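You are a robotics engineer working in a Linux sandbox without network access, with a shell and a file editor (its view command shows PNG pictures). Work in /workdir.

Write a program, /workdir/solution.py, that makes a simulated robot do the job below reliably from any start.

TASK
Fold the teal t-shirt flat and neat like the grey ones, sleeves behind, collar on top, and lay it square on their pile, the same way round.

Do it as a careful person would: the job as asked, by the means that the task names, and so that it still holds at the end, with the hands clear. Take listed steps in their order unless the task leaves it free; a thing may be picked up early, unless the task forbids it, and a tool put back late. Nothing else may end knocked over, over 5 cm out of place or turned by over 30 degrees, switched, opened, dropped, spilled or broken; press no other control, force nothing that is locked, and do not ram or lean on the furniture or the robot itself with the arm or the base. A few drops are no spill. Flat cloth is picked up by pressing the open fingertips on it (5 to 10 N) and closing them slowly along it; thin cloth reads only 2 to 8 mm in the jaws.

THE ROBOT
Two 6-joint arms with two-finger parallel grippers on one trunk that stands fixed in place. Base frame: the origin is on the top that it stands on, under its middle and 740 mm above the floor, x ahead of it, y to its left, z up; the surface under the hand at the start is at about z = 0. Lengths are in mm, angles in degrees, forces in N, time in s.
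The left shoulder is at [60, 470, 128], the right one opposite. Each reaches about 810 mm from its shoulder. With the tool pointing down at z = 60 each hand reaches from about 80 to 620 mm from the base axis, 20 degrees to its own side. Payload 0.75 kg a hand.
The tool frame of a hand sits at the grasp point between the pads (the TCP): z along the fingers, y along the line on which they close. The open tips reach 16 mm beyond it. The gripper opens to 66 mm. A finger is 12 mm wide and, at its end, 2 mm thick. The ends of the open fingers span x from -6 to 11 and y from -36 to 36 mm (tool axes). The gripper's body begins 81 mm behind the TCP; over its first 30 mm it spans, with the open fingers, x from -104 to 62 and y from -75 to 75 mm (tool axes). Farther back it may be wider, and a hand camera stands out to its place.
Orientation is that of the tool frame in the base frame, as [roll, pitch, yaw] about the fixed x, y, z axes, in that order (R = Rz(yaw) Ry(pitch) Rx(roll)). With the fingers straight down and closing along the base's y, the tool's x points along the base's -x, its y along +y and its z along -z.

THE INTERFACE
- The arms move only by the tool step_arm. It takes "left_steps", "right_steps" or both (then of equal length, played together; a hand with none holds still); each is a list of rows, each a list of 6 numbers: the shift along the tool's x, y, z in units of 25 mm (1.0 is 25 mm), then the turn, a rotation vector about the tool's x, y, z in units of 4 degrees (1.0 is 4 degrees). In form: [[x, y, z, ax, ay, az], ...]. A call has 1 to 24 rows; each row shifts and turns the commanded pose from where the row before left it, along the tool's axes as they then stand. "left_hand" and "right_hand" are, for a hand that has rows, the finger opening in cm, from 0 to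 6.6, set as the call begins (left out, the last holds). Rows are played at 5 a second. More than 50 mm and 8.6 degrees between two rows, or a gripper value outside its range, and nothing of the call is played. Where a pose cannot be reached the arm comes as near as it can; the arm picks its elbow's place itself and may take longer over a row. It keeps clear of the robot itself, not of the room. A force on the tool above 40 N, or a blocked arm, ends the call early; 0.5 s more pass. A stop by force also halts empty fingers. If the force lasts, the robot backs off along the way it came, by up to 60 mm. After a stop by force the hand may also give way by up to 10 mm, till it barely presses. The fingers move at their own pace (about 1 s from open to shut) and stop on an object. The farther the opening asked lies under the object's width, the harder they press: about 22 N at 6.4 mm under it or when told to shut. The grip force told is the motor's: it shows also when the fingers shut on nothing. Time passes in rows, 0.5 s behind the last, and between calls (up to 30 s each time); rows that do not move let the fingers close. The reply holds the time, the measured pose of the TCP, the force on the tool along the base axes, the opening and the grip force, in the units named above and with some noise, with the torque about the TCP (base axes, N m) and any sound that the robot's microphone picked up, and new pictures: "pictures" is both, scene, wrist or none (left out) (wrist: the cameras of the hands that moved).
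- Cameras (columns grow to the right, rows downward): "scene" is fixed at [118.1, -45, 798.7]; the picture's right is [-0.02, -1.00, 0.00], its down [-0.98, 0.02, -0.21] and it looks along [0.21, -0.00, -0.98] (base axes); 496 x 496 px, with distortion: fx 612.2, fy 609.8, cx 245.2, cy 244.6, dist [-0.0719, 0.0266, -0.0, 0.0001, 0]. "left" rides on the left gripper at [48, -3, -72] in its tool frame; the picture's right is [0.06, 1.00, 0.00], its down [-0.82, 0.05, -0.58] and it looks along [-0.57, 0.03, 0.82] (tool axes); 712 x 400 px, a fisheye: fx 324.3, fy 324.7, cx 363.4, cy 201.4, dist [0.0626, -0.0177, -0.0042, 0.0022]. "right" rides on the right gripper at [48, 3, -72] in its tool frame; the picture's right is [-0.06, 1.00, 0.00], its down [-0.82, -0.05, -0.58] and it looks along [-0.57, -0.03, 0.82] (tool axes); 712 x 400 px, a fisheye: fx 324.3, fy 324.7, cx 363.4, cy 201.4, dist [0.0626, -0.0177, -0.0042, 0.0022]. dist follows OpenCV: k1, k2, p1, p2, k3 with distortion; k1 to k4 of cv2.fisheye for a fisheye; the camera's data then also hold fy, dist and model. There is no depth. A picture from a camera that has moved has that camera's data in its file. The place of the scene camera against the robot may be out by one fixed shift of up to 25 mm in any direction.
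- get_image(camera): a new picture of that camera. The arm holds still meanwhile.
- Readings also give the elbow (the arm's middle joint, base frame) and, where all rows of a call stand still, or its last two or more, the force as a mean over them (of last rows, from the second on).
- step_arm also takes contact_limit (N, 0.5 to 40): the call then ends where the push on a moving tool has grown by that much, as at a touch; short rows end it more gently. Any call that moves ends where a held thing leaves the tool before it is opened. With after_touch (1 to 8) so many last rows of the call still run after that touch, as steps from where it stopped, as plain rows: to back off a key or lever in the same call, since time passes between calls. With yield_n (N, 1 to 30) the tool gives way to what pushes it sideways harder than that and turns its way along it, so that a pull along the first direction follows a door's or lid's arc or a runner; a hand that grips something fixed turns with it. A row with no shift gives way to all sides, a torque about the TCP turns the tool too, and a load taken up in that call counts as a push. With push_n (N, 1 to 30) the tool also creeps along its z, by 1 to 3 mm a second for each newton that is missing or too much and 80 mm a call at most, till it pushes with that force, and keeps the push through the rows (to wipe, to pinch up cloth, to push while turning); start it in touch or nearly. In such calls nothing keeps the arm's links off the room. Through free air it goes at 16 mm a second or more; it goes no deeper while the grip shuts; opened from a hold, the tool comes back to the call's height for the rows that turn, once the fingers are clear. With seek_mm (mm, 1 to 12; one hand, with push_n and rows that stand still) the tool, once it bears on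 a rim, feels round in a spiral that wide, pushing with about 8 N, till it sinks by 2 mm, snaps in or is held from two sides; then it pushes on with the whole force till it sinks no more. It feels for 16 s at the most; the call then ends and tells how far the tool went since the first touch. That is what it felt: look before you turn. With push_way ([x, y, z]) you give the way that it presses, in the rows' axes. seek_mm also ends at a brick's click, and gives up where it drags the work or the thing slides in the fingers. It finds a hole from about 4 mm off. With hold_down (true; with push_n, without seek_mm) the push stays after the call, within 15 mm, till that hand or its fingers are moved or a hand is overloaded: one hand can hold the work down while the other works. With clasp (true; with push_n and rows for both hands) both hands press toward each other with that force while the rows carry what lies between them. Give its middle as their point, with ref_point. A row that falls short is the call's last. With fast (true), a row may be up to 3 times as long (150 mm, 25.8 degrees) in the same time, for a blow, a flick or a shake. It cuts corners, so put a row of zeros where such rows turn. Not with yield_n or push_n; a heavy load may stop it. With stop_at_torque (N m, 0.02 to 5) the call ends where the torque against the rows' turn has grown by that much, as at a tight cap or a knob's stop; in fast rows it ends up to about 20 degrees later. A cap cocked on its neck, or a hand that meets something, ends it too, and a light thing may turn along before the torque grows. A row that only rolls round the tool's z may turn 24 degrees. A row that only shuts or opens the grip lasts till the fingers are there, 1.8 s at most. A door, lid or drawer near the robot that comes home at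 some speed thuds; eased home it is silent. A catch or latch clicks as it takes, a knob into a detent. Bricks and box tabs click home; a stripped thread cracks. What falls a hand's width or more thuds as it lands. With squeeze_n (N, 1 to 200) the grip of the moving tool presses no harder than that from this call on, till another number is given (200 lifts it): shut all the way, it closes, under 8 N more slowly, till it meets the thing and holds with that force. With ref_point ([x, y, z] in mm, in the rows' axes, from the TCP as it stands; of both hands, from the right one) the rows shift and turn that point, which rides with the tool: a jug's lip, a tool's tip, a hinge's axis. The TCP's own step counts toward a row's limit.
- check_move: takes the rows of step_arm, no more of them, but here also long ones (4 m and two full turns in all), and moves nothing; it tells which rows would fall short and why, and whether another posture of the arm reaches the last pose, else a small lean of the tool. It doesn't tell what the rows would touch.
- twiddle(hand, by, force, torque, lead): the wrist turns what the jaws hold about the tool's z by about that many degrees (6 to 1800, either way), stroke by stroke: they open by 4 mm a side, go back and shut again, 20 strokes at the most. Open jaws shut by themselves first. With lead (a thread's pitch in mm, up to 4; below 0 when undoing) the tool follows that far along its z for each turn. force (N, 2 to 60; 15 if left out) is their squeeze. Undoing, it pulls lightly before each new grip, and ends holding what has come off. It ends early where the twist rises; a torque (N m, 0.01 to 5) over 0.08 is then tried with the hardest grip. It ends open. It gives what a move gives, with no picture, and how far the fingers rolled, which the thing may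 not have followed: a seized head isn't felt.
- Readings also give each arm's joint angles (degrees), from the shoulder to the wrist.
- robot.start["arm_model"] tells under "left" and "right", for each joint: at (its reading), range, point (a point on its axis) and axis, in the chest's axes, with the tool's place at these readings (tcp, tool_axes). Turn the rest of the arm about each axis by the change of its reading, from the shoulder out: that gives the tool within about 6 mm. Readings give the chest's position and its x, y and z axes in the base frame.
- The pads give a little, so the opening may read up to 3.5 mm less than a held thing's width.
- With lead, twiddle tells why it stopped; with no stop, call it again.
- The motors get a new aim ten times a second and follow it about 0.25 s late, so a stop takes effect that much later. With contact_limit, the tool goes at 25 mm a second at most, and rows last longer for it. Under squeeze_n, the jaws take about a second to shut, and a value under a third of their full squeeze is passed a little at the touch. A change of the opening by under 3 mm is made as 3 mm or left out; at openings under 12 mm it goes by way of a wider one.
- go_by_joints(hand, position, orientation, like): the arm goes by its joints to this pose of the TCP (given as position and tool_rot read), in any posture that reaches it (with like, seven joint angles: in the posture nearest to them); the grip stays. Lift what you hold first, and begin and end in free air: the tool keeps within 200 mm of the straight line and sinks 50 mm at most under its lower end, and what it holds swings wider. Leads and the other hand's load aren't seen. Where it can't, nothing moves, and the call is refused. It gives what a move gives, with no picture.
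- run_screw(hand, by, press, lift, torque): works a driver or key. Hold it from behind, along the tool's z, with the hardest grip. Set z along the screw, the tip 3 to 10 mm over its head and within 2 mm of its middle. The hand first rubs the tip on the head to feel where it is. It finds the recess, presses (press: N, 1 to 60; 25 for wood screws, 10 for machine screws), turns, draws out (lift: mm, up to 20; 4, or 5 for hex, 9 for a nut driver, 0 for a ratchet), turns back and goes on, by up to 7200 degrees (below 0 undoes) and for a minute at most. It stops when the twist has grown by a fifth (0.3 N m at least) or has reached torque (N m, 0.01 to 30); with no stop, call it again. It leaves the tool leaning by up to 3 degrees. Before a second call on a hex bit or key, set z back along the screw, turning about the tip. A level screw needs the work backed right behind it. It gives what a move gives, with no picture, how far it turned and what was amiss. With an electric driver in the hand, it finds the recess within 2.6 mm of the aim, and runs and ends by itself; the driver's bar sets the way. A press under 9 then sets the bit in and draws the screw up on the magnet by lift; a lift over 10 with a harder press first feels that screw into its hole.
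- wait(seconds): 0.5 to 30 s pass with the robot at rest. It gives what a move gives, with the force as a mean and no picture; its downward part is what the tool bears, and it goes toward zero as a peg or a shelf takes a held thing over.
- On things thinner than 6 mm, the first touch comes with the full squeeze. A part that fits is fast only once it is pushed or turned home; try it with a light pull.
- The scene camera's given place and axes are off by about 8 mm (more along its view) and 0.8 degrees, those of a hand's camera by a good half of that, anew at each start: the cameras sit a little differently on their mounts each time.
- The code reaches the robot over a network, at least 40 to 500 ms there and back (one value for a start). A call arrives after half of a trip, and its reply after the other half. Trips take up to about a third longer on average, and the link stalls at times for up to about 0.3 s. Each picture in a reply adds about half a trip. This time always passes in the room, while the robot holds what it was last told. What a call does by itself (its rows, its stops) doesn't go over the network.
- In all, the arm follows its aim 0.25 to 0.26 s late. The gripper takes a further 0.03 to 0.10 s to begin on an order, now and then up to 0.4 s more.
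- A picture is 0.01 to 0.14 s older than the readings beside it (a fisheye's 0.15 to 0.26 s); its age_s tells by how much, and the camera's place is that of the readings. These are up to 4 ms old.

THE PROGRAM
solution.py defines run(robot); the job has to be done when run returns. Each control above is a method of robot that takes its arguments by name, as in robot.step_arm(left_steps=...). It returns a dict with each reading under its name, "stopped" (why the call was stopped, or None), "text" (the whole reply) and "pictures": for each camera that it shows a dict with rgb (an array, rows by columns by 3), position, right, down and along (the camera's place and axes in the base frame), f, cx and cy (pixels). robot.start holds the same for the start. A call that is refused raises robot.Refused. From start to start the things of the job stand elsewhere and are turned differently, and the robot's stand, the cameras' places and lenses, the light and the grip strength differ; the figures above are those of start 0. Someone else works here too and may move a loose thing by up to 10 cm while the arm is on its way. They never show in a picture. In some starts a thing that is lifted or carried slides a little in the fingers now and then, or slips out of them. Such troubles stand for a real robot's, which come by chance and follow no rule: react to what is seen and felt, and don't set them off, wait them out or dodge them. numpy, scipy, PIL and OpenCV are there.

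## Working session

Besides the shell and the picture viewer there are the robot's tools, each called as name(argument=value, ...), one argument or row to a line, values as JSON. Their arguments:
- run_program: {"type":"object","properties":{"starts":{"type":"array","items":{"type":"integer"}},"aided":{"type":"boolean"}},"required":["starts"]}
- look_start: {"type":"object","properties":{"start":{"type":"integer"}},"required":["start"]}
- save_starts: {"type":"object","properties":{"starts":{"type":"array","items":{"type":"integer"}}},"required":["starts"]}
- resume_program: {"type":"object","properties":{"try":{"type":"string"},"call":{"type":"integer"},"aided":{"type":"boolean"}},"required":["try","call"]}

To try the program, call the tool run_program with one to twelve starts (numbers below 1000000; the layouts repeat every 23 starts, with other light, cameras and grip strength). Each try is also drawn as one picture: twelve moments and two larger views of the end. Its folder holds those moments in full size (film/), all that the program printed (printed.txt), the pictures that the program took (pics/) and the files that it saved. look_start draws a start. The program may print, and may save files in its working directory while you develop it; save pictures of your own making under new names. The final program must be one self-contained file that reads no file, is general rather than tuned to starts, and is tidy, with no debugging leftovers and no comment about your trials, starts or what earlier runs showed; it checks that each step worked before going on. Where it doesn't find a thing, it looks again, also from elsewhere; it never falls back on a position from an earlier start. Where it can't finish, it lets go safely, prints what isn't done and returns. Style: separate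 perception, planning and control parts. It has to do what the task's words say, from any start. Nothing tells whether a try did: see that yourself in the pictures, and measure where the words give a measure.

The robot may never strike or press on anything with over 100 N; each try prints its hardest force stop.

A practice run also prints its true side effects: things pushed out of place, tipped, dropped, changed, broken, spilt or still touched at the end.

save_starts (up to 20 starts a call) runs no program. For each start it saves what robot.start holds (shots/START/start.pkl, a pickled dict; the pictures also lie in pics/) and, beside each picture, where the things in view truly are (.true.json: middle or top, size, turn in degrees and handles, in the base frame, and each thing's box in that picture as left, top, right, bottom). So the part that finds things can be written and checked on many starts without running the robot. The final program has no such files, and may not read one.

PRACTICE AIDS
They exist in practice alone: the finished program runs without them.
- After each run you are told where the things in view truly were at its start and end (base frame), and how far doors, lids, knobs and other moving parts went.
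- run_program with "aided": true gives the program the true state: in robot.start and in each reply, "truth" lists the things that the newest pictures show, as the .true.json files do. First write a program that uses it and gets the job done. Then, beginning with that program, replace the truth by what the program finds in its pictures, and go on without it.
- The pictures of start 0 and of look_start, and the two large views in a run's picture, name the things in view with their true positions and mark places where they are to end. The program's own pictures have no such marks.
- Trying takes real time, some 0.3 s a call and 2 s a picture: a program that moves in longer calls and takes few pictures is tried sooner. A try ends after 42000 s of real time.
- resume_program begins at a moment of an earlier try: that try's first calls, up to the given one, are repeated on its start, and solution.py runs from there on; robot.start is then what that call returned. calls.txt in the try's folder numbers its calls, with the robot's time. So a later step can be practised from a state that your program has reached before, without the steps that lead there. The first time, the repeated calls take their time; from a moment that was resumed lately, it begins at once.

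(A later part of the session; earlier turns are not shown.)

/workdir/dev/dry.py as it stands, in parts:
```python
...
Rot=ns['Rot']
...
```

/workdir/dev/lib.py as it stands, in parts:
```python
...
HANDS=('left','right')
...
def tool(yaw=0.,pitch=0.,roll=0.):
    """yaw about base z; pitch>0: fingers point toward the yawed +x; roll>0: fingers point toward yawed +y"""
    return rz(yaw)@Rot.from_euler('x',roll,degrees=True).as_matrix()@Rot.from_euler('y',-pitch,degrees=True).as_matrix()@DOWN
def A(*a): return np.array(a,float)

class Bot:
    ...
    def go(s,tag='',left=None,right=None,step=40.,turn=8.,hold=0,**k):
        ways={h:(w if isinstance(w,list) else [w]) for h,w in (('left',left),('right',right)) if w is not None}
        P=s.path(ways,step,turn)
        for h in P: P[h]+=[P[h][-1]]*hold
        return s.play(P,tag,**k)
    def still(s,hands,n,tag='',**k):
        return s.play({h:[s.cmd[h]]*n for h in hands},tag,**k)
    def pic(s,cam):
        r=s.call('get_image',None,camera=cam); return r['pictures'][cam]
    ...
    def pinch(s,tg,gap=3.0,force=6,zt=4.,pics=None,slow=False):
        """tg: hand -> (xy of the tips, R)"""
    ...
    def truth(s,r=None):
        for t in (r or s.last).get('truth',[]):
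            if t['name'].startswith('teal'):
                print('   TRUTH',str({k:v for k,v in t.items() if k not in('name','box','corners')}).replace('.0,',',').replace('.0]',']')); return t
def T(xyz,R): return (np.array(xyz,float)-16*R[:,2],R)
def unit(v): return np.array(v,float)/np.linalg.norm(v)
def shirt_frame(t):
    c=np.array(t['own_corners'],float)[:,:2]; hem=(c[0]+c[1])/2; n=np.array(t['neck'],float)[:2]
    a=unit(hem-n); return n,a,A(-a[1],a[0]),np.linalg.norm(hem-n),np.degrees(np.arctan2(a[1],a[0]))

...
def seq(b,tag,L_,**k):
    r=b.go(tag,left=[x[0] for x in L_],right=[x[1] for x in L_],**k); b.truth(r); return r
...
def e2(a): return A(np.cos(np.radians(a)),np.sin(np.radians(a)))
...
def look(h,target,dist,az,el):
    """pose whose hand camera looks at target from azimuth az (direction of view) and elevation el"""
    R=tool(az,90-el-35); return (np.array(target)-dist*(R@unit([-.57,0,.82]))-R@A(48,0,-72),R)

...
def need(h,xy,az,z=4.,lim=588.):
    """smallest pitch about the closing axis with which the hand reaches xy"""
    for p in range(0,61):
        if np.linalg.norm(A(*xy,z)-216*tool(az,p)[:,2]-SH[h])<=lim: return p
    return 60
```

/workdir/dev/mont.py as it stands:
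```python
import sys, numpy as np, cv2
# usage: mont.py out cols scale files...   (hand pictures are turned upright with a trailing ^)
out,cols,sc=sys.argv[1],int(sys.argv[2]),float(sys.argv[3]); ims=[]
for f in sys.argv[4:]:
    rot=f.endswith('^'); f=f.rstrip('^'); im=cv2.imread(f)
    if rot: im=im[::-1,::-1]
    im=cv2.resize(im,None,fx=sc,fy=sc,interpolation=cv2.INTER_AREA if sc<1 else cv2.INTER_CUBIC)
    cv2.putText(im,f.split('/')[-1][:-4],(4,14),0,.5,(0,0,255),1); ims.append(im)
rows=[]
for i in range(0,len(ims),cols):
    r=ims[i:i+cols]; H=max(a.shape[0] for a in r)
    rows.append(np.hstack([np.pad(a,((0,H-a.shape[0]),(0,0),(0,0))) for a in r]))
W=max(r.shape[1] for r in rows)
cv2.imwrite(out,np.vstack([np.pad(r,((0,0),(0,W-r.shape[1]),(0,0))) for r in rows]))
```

View /workdir/tmp/a.png

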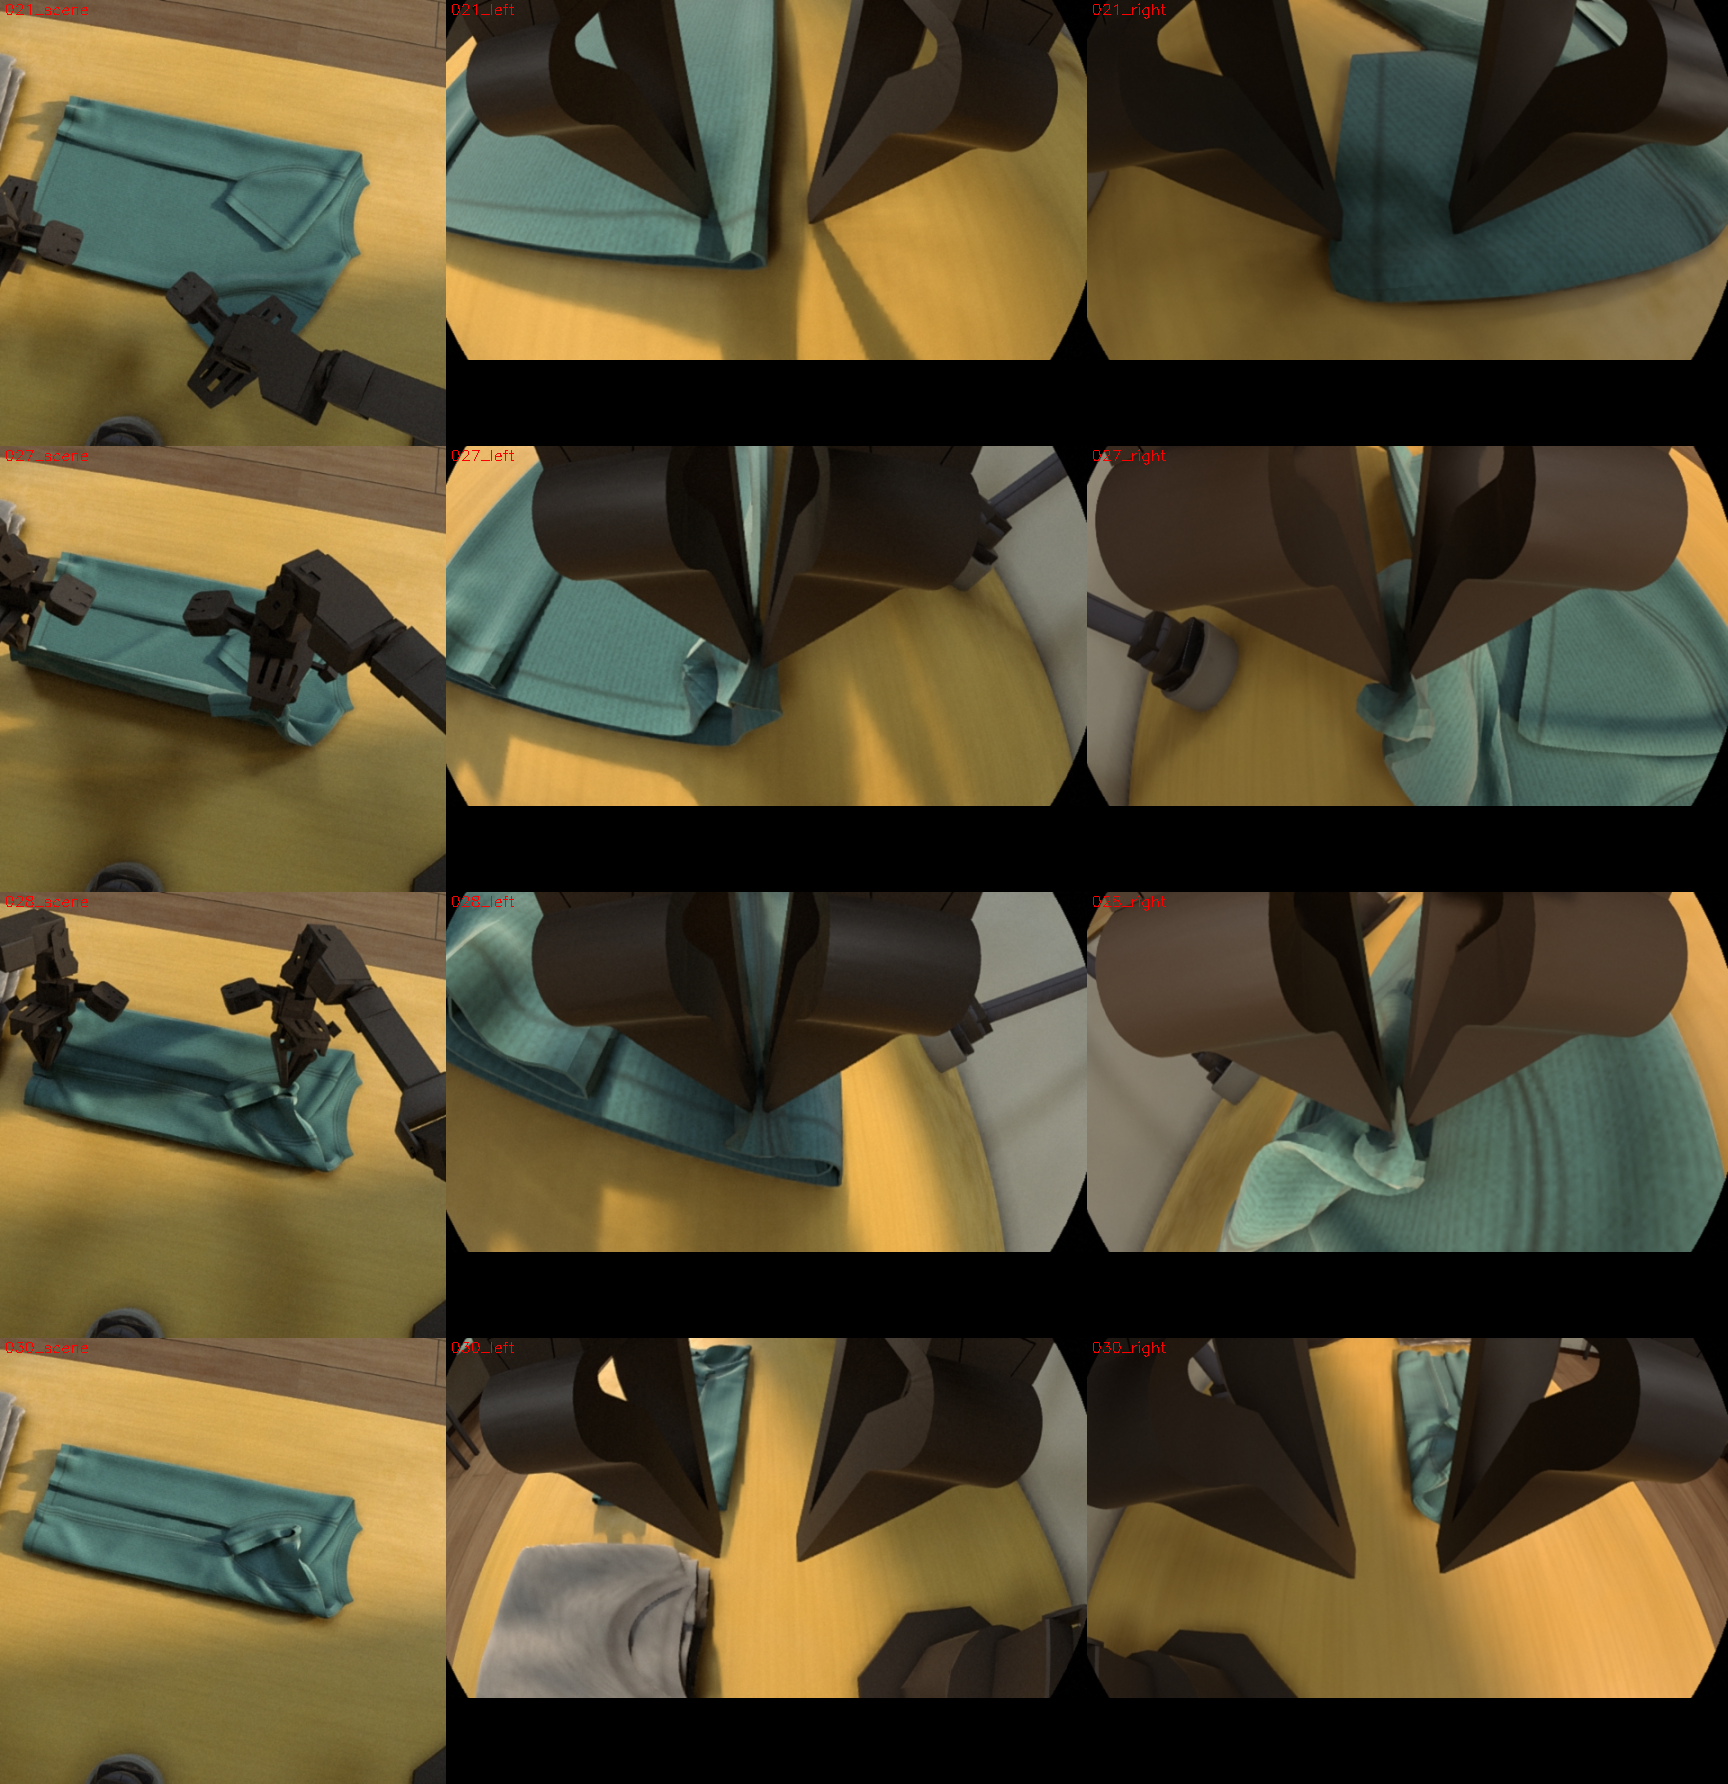

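View /workdir/tmp/o.png

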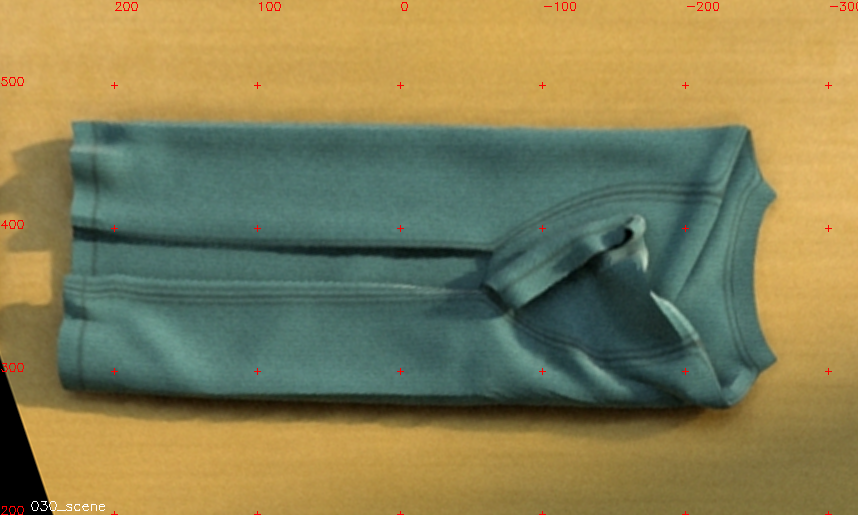

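```bash
cd /workdir; cat > dev/e12.py <<'E'
def run(robot):
    b=Bot(robot)
    x=385
    b.go('look',right=look('right',A(385,60,60),420,55,30))
    b.pinch({'left':(A(x,226),tool(0))},gap=3.4)
    b.pic('left')
    for i,(p,R) in enumerate([((x,200,60),tool(0,5)),((x,195,150),tool(0,10)),((x,215,255),tool(0,15)),((x,135,180),tool(0,20,10)),((x,55,100),tool(0,25,10)),((x,-20,25),tool(0,30))]):
        r=b.go('half%d'%i,left=T(p,R),step=25,pictures='both'); b.truth(r); b.pic('right')
    b.still(['left'],2,'open',left_hand=2.4)
    b.go('sweep',left=T((x,-55,25),tool(0,30)),step=15)
    r=b.go('up',left=[T((x-30,-55,90),tool(0,30)),T([260,400,200],tool(-90))],pictures='both'); b.truth(r); b.pic('right')
E
cat dev/lib.py dev/e12.py > solution.py; python3 dev/dry.py 016 0
```

```text
cmd from /workdir/runs/016_start13/cmds.pkl
DRY n=6  r [ 26 -28 115  -4  61 -58]..[ 64 -20 119   5  86  10] tilt 25 clear 273
DRY n=12  l [ 22 -25 101   0  64 -61]..[ 37  15 119   0  86  37] tilt 0 clear 151
DRY n=3  l [ 37  16 102   0  58  37]..[ 37  19 104   0  62  37] tilt 0 clear 113
DRY n=1  l [ 37  20 104   0  56  37]..[ 37  20 104   0  56  37] tilt 0 clear 106
DRY n=4  l [ 37  20 104   0  56  37]..[ 37  20 104   0  56  37] tilt 0 clear 106
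DRY n=3  l [ 37  20 104   0  56  37]..[ 37  20 104   0  56  37] tilt 0 clear 106
DRY n=3  l [38 15 99 -4 58 39]..[ 41  18 103  -1  62  43] tilt 5 clear 123
DRY n=4  l [42  8 91 -7 65 44]..[44 13 97 -5 74 45] tilt 10 clear 179
DRY n=5  l [ 43   3  78 -10  77  43]..[44  7 89 -8 88 45] tilt 15 clear 261
DRY n=5  l [ 46   5  74 -22  85  46]..[ 56  18  79 -13  87  55] tilt 22 clear 243
DRY n=5  l [ 57  20  67 -27  78  58]..[ 63  32  74 -23  83  65] tilt 27 clear 155
DRY n=5  l [ 63  34  64 -31  64  68]..[ 66  43  67 -28  75  78] tilt 30 clear 85
DRY n=2  l [ 66  43  64 -31  64  78]..[ 66  43  64 -31  64  78] tilt 30 clear 85
DRY n=3  l [ 67  46  48 -30  66  75]..[ 68  52  59 -29  71  77] tilt 30 clear 85
DRY n=14  l [ 19 -28  46 -29  61 -71]..[ 70  48 118   1  90  74] tilt 0 clear 118
```

```bash
cd /workdir; tail -4 runs/016_start13/calls.txt
```

```text
21 46.0 s step_arm
22 49.0 s step_arm
23 51.3 s step_arm
24 54.3 s step_arm
```

resume_program(
  try="016_start13",
  call=24,
  aided=true,
)

```text
start 13: the program ran to its end; ended at 85 s after 23 calls; force stops 0; side effects: none; picture: runs/017_start13/film.png
truly, at the start (base frame, mm): teal t-shirt middle [319.0, -33.0, 2.0], its own corners (two of the hem, then the upper outer ends) [[577.0, -217.0, 2.0], [580.0, 147.0, 3.0], [194.0, 242.0, 3.0], [190.0, -306.0, 3.0]], the middle of its top edge [95.0, -31.0, 2.0], 100% lying open; folded grey t-shirt middle [430.0, 408.0, 31.0], turned 91.0 degrees; folded grey t-shirt middle [422.0, 403.0, 10.0], turned 89.0 degrees
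truly, at the end (base frame, mm): teal t-shirt middle [386.0, 36.0, 13.0], its own corners (two of the hem, then the upper outer ends) [[360.0, -34.0, 14.0], [399.0, -6.0, 40.0], [313.0, -33.0, 5.0], [423.0, -29.0, 27.0]], the middle of its top edge [382.0, -117.0, 2.0], 30% lying open; folded grey t-shirt middle [430.0, 408.0, 31.0], turned 91.0 degrees; folded grey t-shirt middle [422.0, 403.0, 10.0], turned 89.0 degrees
    l tip=[385. 198. 139.] e=[  0.   3. -11.] F=[ 1. -0. -2.] gap=2.2 gf=26.7
    r tip=[ 222. -177.  207.] e=[-1. -6. -5.] F=[-1. -2. -1.] gap=25.5 gf=0.0
   TRUTH {'centre': [381, -9, 29], 'top_z': 157, 'own_corners': [[366, 195, 157], [408, 205, 136], [308, -135, 5], [402, -141, 28]], 'lies_open': 0.44, 'neck': [376, -221, 2]}
[12] half2 t=68.7 rt=75 stop=None
    l tip=[386. 215. 247.] e=[ 1. -1. -8.] F=[ 1. -1. -2.] gap=2.2 gf=27.0
    r tip=[ 222. -177.  207.] e=[-1. -6. -5.] F=[-1. -2. -2.] gap=25.5 gf=0.1
   TRUTH {'centre': [384, 77, 64], 'top_z': 262, 'own_corners': [[364, 211, 262], [403, 227, 243], [313, -29, 5], [414, -32, 27]], 'lies_open': 0.37, 'neck': [382, -114, 2]}
[14] half3 t=70.4 rt=89 stop=None
    l tip=[382. 139. 180.] e=[-3.  4. -0.] F=[-3.  4. -2.] gap=2.2 gf=27.4
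    r tip=[ 222. -177.  207.] e=[-1. -6. -5.] F=[-0. -2. -2.] gap=25.5 gf=0.1
   TRUTH {'centre': [384, 68, 36], 'top_z': 192, 'own_corners': [[358, 133, 192], [391, 150, 177], [313, -27, 5], [414, -30, 28]], 'lies_open': 0.32, 'neck': [382, -113, 2]}
[16] half4 t=72.1 rt=104 stop=None
    l tip=[383.  59.  97.] e=[-2.  4. -3.] F=[-2.  4. -1.] gap=2.2 gf=27.1
    r tip=[ 222. -177.  207.] e=[-1. -6. -5.] F=[-1. -3. -2.] gap=25.5 gf=0.0
   TRUTH {'centre': [385, 53, 19], 'top_z': 108, 'own_corners': [[358, 53, 106], [388, 66, 97], [313, -27, 5], [414, -30, 28]], 'lies_open': 0.31, 'neck': [382, -113, 2]}
[18] half5 t=73.8 rt=121 stop=None
    l tip=[386. -10.  21.] e=[ 1. 10. -4.] F=[-2.  5.  2.] gap=2.2 gf=26.8
    r tip=[ 222. -177.  207.] e=[-1. -6. -5.] F=[-2. -2. -1.] gap=25.5 gf=0.1
   TRUTH {'centre': [385, 36, 13], 'top_z': 53, 'own_corners': [[360, -15, 28], [394, -7, 36], [313, -32, 5], [418, -28, 26]], 'lies_open': 0.29, 'neck': [382, -115, 2]}
[20] open t=80.1 rt=178 stop=None
    l tip=[386. -10.  21.] e=[ 1.  9. -4.] F=[-0.  2. -0.] gap=24.4 gf=0.0
    r tip=[ 222. -177.  207.] e=[-1. -6. -5.] F=[-1. -2. -1.] gap=25.5 gf=0.1
[21] sweep t=81.3 rt=189 stop=None
    l tip=[386. -49.  21.] e=[ 1.  6. -4.] F=[-3.  6.  0.] gap=24.4 gf=0.0
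    r tip=[ 222. -177.  207.] e=[-1. -6. -5.] F=[-1. -2. -2.] gap=25.5 gf=0.0
[22] up t=84.7 rt=205 stop=None
    l tip=[259. 400. 199.] e=[-1. -0. -2.] F=[ 2. -2.  1.] gap=24.4 gf=0.1
    r tip=[ 222. -177.  207.] e=[-1. -6. -5.] F=[-1. -2. -1.] gap=25.5 gf=0.0
   TRUTH {'centre': [386, 36, 13], 'top_z': 51, 'own_corners': [[360, -34, 14], [399, -6, 40], [313, -33, 5], [423, -29, 27]], 'lies_open': 0.3, 'neck': [382, -117, 2]}
```

```bash
cd /workdir; ls runs/017_*/pics | grep png | tr '\n' ' '; P=runs/017_start13/pics; python3 dev/mont.py tmp/a.png 3 0.85 $(ls $P/*_right.png) $(ls $P/*_scene.png | tail -5); S=$(ls runs/017_*/pics | grep scene.png | cut -c1-9); python3 dev/ortho.py 200 560 -220 280 15 0.7 $(for s in $S; do echo 017:$s; done | sed -n '$p')
```

```text
034_left.png 034_right.png 034_scene.png 042_left.png 043_left.png 043_scene.png 044_right.png 045_left.png 045_scene.png 046_right.png 047_left.png 047_scene.png 048_right.png 049_left.png 049_scene.png 050_right.png 051_left.png 051_scene.png 052_right.png 053_left.png 053_scene.png 054_right.png 058_left.png 058_scene.png 059_right.png 
```

View /workdir/tmp/a.png

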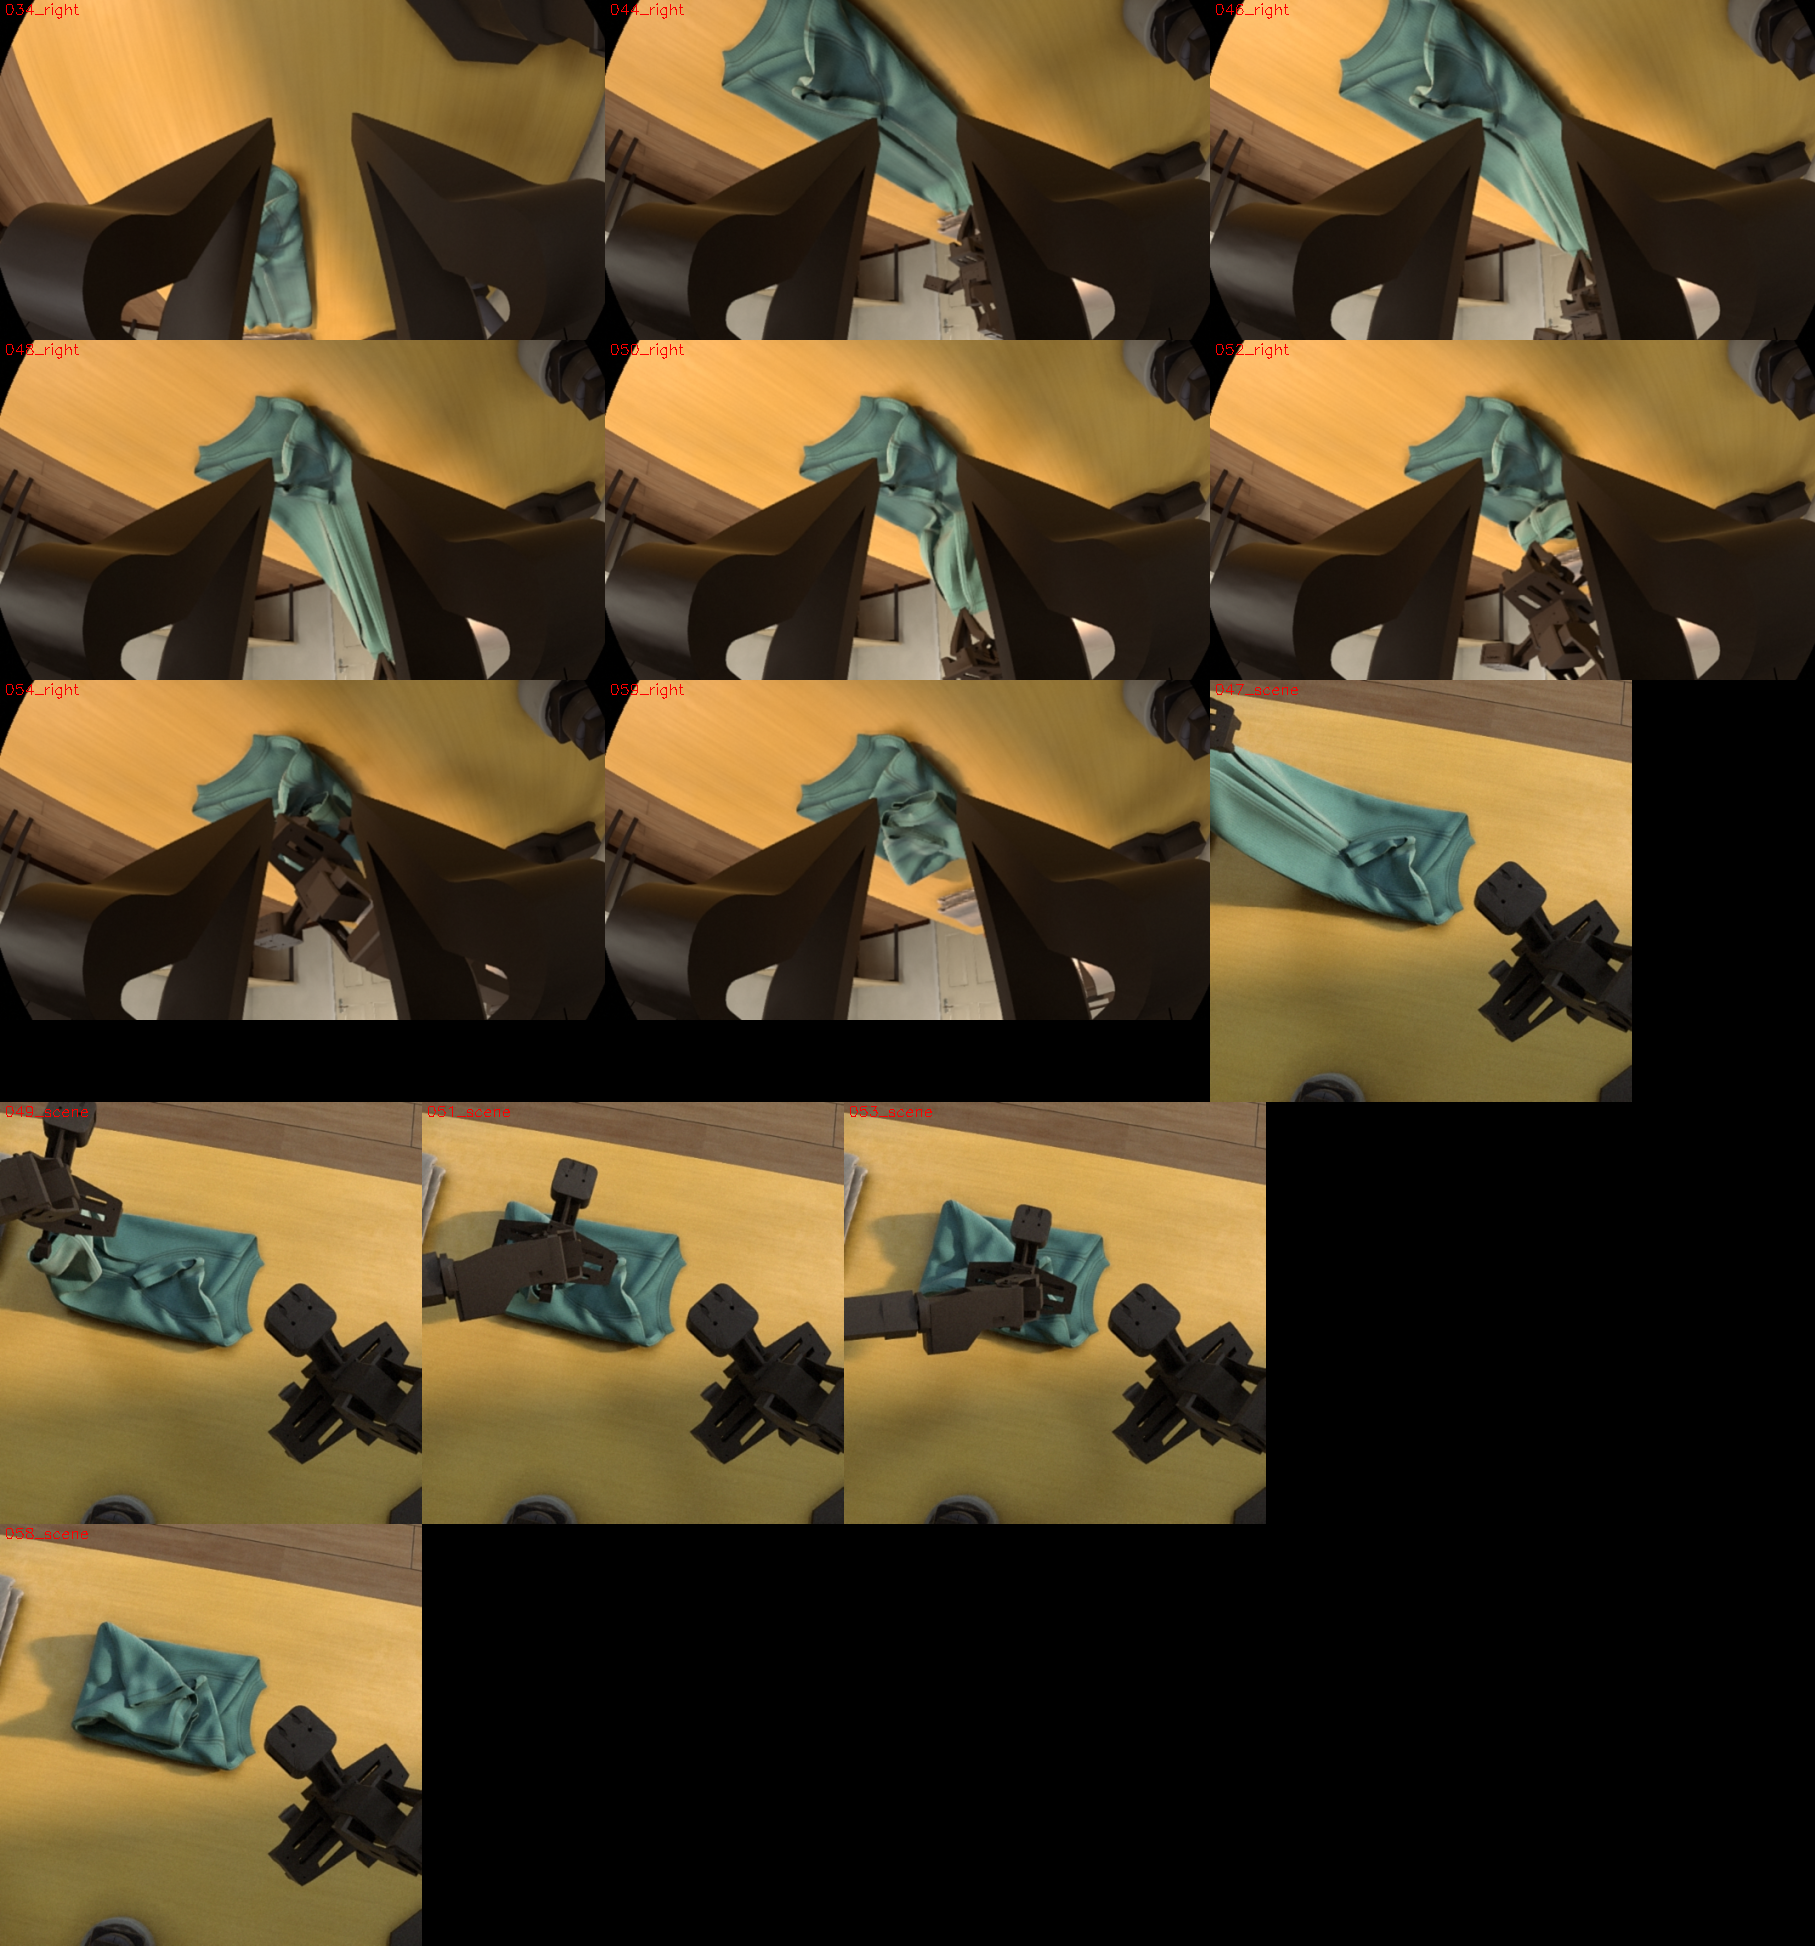

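View /workdir/tmp/o.png

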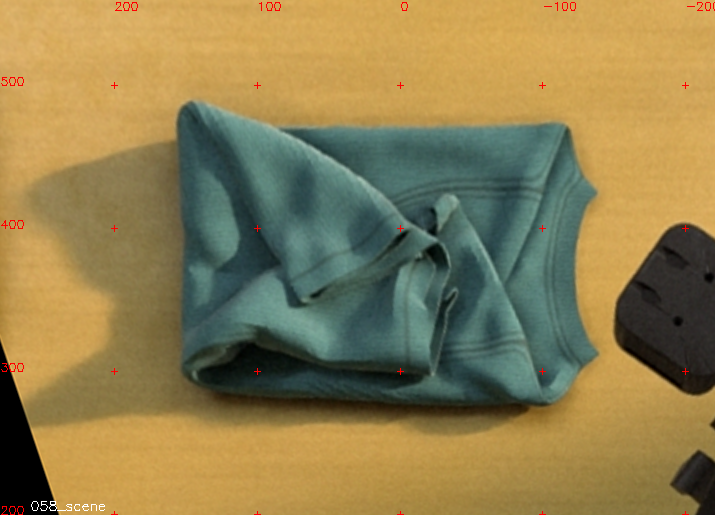

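```bash
cd /workdir; cat > dev/ops.py <<'E'
def spin(axis,deg): return Rot.from_rotvec(A(*axis[:2],0)/np.linalg.norm(axis[:2])*np.radians(deg)).as_matrix()
PARK=dict(left=T([240,400,200],tool(-45)),right=T([200,-450,330],tool(45)))
def g1(b,t,y=-140):
    n,a,l,L,yaw=shirt_frame(t)
    ps=n+a*32+l*110; ph=n+a*(L-20)+l*97
    D=np.linalg.norm(ph-ps)-2; ang0=np.degrees(np.arctan2(*(ph-ps)[::-1]))
    pl=need('left',ph,yaw-10); pr=-10; print('pitch',pl,pr)
    def P(c,ang,z,pl,pr,twl=0,twr=0,lean=0):
        d=e2(ang)*D/2
        return T([*(c+d),z],tool(ang+twl,pl,lean)),T([*(c-d),z],tool(ang+twr,pr,lean))
    b.go('pre',left=T([*(ph-A(60,-30)),130],tool(yaw-10,pl)),right=T([*(ps+A(40,-80)),130],tool(yaw+10,pr)))
    b.pinch({'left':(ph,tool(yaw-10,pl)),'right':(ps,tool(yaw+10,pr))},gap=2.6)
    c=(ps+ph)/2
    seq(b,'lift',[P(c-l*15,ang0,40,pl,pr,-10,10),P(A(330,c[1]-70),ang0+20,200,10,0,-10,0),P(A(290,-80),60,350,0,0,-25,0),P(A(230,y),90,410,-10,10,-30,0)],step=40)
    seq(b,'near',[P(A(85,y),90,400,-10,10,-30,0)],step=25,hold=2,pictures='both')
    seq(b,'lay1',[P(A(85,y),90,370,-10,10,-30,0),P(A(285,y),90,180,-10,0,0,0,20)],step=25)
    seq(b,'lay2',[P(A(450,y),90,32,-25,0,0,0,20),P(A(487,y),89.5,12,-25,0,0,0,20)],step=25,pictures='both')
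    b.still(HANDS,2,'open',left_hand=2.6,right_hand=2.6)
    return seq(b,'up',[P(A(490,y),90,60,-25,0,0,0,15),(PARK['left'],PARK['right'])],pictures='scene')
def fold2(b,t):
    c=np.array(t['own_corners'],float)[:,:2]; hc,tip=c[0],c[3]; neck=A(*t['neck'][:2])
    ang=89.; a=e2(ang); m=e2(ang+90)
    cd=unit(0.875*a-0.48*m); sd=unit(0.48*a+0.875*m); md=unit(0.48*a-0.875*m)
    G={'left':(hc-22*a-5*m,m),'right':(tip+24*cd-1*sd,sd)}
    az={h:np.degrees(np.arctan2(*G[h][1][::-1])) for h in HANDS}
    def R(h,lean,tw=0): return spin(a,lean)@(tool(az[h]+90+tw) if h=='left' else tool(az[h]-90+tw))
    b.pinch({h:(G[h][0],R(h,0)) for h in HANDS},gap=3.4,pics='both')
    fold={'right':neck+122*m,'left':neck+100*m}
    ways={h:[] for h in HANDS}
    for ph in np.linspace(0,np.pi,13)[1:]:
        for h in HANDS:
            g=G[h][0]; r_=(g-fold[h])@m; k=ph/np.pi
            ways[h].append(T([*(g+m*(r_*(np.cos(ph)-1)+14*k)),4+(13 if h=='right' else 10)*k+.8*r_*np.sin(ph)],R(h,30*k,50*k if h=='right' else 0)))
    r=b.go('fold2',**ways,step=20,pictures='both'); b.truth(r)
    b.still(HANDS,2,'open',left_hand=1.6,right_hand=1.6)
    tips={h:b.cmd[h][0]+16*b.cmd[h][1][:,2] for h in HANDS}
    r=b.go('sweep',left=T(tips['left']+A(*(-25*m),0),R('left',10)),right=T(tips['right']+A(*(55*md),0),R('right',10,50)),step=10,pictures='both'); b.truth(r)
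    up={h:(b.cmd[h][0]+A(0,0,60),None) for h in HANDS}
    r=b.go('up',left=[up['left'],PARK['left']],right=[up['right'],PARK['right']],pictures='both'); b.truth(r); return r
E
cat > dev/e13.py <<'E'
def run(robot):
    b=Bot(robot)
    r=g1(b,b.truth(robot.start))
    fold2(b,b.truth(r) or {'neck':[386,-375,0],'own_corners':[[232,111,0],[0,0,0],[0,0,0],[127,-268,0]]})
E
cat dev/lib.py dev/ops.py dev/e13.py > solution.py; python3 dev/dry.py
```

```text
   TRUTH {'centre': [319, -33, 2], 'top_z': 8, 'own_corners': [[577, -217, 2], [580, 147, 3], [194, 242, 3], [190, -306, 3]], 'lies_open': 1, 'neck': [95, -31, 2]}
pitch 20 -10
DRY n=8  l [ 45  24  58 -12  72  36]..[52 34 63 -2 92 51] tilt 20 clear 200 r [46  9 65  1 87 45]..[73 29 84  9 91 63] tilt 10 clear 207
DRY n=3  l [ 43  40  38 -12  71  34]..[ 44  53  52 -11  72  36] tilt 21 clear 121 r [75 35 44  9 89 65]..[79 49 60  9 91 70] tilt 10 clear 131
DRY n=3  l [ 43  54  38 -11  68  35]..[ 43  56  39 -11  70  35] tilt 20 clear 86 r [79 49 46  9 85 69]..[79 50 49  9 89 69] tilt 10 clear 93
DRY n=1  l [ 43  56  40 -11  67  35]..[ 43  56  40 -11  67  35] tilt 20 clear 79 r [79 50 49  9 84 68]..[79 50 49  9 84 68] tilt 10 clear 86
DRY n=4  l [ 43  56  40 -11  67  35]..[ 43  56  40 -11  67  35] tilt 20 clear 79 r [79 50 49  9 84 68]..[79 50 49  9 84 68] tilt 10 clear 86
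DRY n=3  l [ 43  56  40 -11  67  35]..[ 43  56  40 -11  67  35] tilt 20 clear 79 r [79 50 49  9 84 68]..[79 50 49  9 84 68] tilt 10 clear 86
DRY n=20  l [ 43  13  34 -11  68  34]..[ 62  55  38  10 110 126] tilt 25 clear 96 r [ 22 -25  52   0  84 -61]..[ 81  47  84  13 117  70] tilt 17 clear 105
DRY n=8  l [ 66  12  33   7 112 130]..[ 83  13  34   9 119 147] tilt 16 clear 466 r [ 26 -43  77   7 117 -58]..[ 65 -29  86  12 117 -20] tilt 21 clear 471
DRY n=14  l [ 50   9  38   7  95 143]..[ 83  21  70  22 118 147] tilt 22 clear 244 r [ 21 -43  89   5 100 -69]..[ 70  -7 107  10 117 -18] tilt 20 clear 252
DRY n=11  l [ 32  23  41  23  79 121]..[ 48  57  70  32  92 140] tilt 32 clear 51 r [ 13  -3  72   5  87 -77]..[ 20  38 104   7  98 -70] tilt 20 clear 84
DRY n=2  l [ 32  57  41  32  86 122]..[ 32  57  41  32  86 122] tilt 32 clear 51 r [ 13  38  72   5  89 -77]..[ 13  38  72   5  89 -77] tilt 20 clear 84
DRY n=20  l [ 21 -32  43   0  85 -24]..[ 32  53 120  30  92 123] tilt 0 clear 77 r [  8 -36  72   0  88 -77]..[ 13  35 102   4 117 -37] tilt 2 clear 113
DRY n=9  l [ 30 -29  97   0  66 -26]..[ 65  17 122   0  88 -16] tilt 0 clear 158 r [ 18 -40 104  -1  59 -29]..[ 70 -15 136   0 112  10] tilt 0 clear 158
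DRY n=3  l [ 65  18  98   0  60 -26]..[ 65  20 100   0  64 -26] tilt 0 clear 120 r [ 70 -13 138   0  49  10]..[ 70 -10 140   0  56  10] tilt 0 clear 120
DRY n=1  l [ 65  22 101   0  58 -26]..[ 65  22 101   0  58 -26] tilt 0 clear 106 r [ 70  -7 141   0  46  10]..[ 70  -7 141   0  46  10] tilt 0 clear 106
DRY n=4  l [ 65  22 101   0  58 -26]..[ 65  22 101   0  58 -26] tilt 0 clear 106 r [ 70  -7 141   0  46  10]..[ 70  -7 141   0  46  10] tilt 0 clear 106
DRY n=3  l [ 65  22 101   0  58 -26]..[ 65  22 101   0  58 -26] tilt 0 clear 106 r [ 70  -7 141   0  46  10]..[ 70  -7 141   0  46  10] tilt 0 clear 106
DRY n=24  l [ 45  21  61   1  60 -48]..[ 65  46  99  20  96 -27] tilt 30 clear 68 r [ 27 -13  85   2  50 -87]..[ 69  33 140  14  90   6] tilt 30 clear 62
DRY n=2  l [ 45  46  61  20  96 -48]..[ 45  46  61  20  96 -48] tilt 30 clear 68 r [ 27  33  85  14  90 -87]..[ 27  33  85  14  90 -87] tilt 30 clear 62
DRY n=6  l [ 45  37  62   8  78 -48]..[ 48  44  72  18  93 -45] tilt 10 clear 74 r [ 28  29  85   5  74 -86]..[ 31  32  85  12  87 -81] tilt 10 clear 69
DRY n=13  l [ 21 -32  66   0  79 -44]..[ 48  35 120   7  92 -23] tilt 0 clear 134 r [  8 -36  80   0  79 -81]..[ 31  27 104   5 117 -37] tilt 2 clear 133
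```

run_program(
  starts=[13],
  aided=true,
)

```text
start 13: the program ran to its end; ended at 52 s after 21 calls; force stops 0; side effects: none; picture: runs/018_start13/film.png
truly, at the start (base frame, mm): teal t-shirt middle [319.0, -33.0, 2.0], its own corners (two of the hem, then the upper outer ends) [[577.0, -217.0, 2.0], [580.0, 147.0, 3.0], [194.0, 242.0, 3.0], [190.0, -306.0, 3.0]], the middle of its top edge [95.0, -31.0, 2.0], 100% lying open; folded grey t-shirt middle [430.0, 408.0, 31.0], turned 91.0 degrees; folded grey t-shirt middle [422.0, 403.0, 10.0], turned 89.0 degrees
truly, at the end (base frame, mm): teal t-shirt middle [396.0, -146.0, 7.0], its own corners (two of the hem, then the upper outer ends) [[365.0, 99.0, 13.0], [401.0, 82.0, 11.0], [341.0, -277.0, 7.0], [423.0, -249.0, 12.0]], the middle of its top edge [418.0, -360.0, 2.0], 52% lying open; folded grey t-shirt middle [430.0, 408.0, 31.0], turned 91.0 degrees; folded grey t-shirt middle [422.0, 403.0, 10.0], turned 89.0 degrees
, -154, 4], 'top_z': 28, 'own_corners': [[229, 110, 2], [421, 81, 13], [320, -284, 10], [127, -272, 3]], 'lies_open': 0.76, 'neck': [389, -375, 2]}
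   TRUTH {'centre': [361, -154, 4], 'top_z': 28, 'own_corners': [[229, 110, 2], [421, 81, 13], [320, -284, 10], [127, -272, 3]], 'lies_open': 0.76, 'neck': [389, -375, 2]}
[13] over t=34.5 rt=332 stop=None
    l tip=[231. 102.  55.] e=[-2. 13.  1.] F=[-2.  3.  2.] gap=34.2 gf=0.1
    r tip=[ 146. -250.   60.] e=[6. 2. 6.] F=[0. 1. 2.] gap=34.2 gf=0.1
[14] low t=35.7 rt=333 stop=None
    l tip=[234.  95.  20.] e=[1. 7. 4.] F=[-0. -0.  1.] gap=34.2 gf=0.0
    r tip=[ 144. -252.   22.] e=[ 4. -0.  6.] F=[1. 1. 1.] gap=34.2 gf=0.0
[15] settle t=36.5 rt=336 stop=None
    l tip=[233.  93.   4.] e=[-1.  5. -5.] F=[-1.  3.  1.] gap=34.2 gf=0.0
    r tip=[ 141. -253.    9.] e=[ 1. -1.  0.] F=[1. 1. 3.] gap=34.2 gf=0.0
[16] press t=37.8 rt=353 stop=None
    l tip=[235.  89.   2.] e=[ 1.  1. -7.] F=[-2.  5. 12.] gap=34.2 gf=0.0
    r tip=[ 141. -252.    4.] e=[ 1. -0. -5.] F=[-1. -1.  6.] gap=33.9 gf=0.0
[17] close t=39.5 rt=372 stop=None
    l tip=[238.  89.   3.] e=[ 4.  1. -6.] F=[0. 2. 9.] gap=2.2 gf=26.8
    r tip=[ 140. -252.    4.] e=[ 1. -0. -5.] F=[1. 1. 6.] gap=2.2 gf=26.8
[18] fold2 t=44.9 rt=431 stop=None
    l tip=[340.  85.  13.] e=[-7. -1. -1.] F=[-4.  4.  1.] gap=2.2 gf=27.0
    r tip=[ 378. -260.   18.] e=[-6. -3.  1.] F=[-4. -2.  1.] gap=2.2 gf=27.0
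   TRUTH {'centre': [375, -152, 7], 'top_z': 37, 'own_corners': [[341, 100, 15], [401, 83, 11], [311, -282, 8], [383, -268, 21]], 'lies_open': 0.55, 'neck': [381, -372, 2]}
[19] open t=47.0 rt=452 stop=None
    l tip=[340.  85.  14.] e=[-6. -1. -0.] F=[-1.  1.  0.] gap=16.2 gf=0.0
    r tip=[ 378. -259.   18.] e=[-6. -3.  1.] F=[-1.  1.  0.] gap=16.2 gf=0.0
[20] sweep t=48.8 rt=470 stop=None
    l tip=[364.  84.   5.] e=[-7. -1. -9.] F=[ 3. -5.  2.] gap=16.0 gf=0.1
    r tip=[ 429. -233.    8.] e=[-4. -2. -9.] F=[ 4.  2. -0.] gap=16.2 gf=0.2
   TRUTH {'centre': [396, -146, 7], 'top_z': 38, 'own_corners': [[367, 99, 7], [401, 82, 11], [342, -277, 7], [423, -247, 9]], 'lies_open': 0.52, 'neck': [418, -360, 2]}
[21] up t=52.1 rt=483 stop=None
    l tip=[237. 395. 201.] e=[-3. -5.  1.] F=[ 2. -1.  1.] gap=16.2 gf=0.1
    r tip=[ 199. -451.  327.] e=[-1. -1. -3.] F=[-0.  0. -2.] gap=16.2 gf=0.0
   TRUTH {'centre': [396, -146, 7], 'top_z': 37, 'own_corners': [[365, 99, 13], [401, 82, 11], [341, -277, 7], [423, -249, 12]], 'lies_open': 0.52, 'neck': [418, -360, 2]}
```

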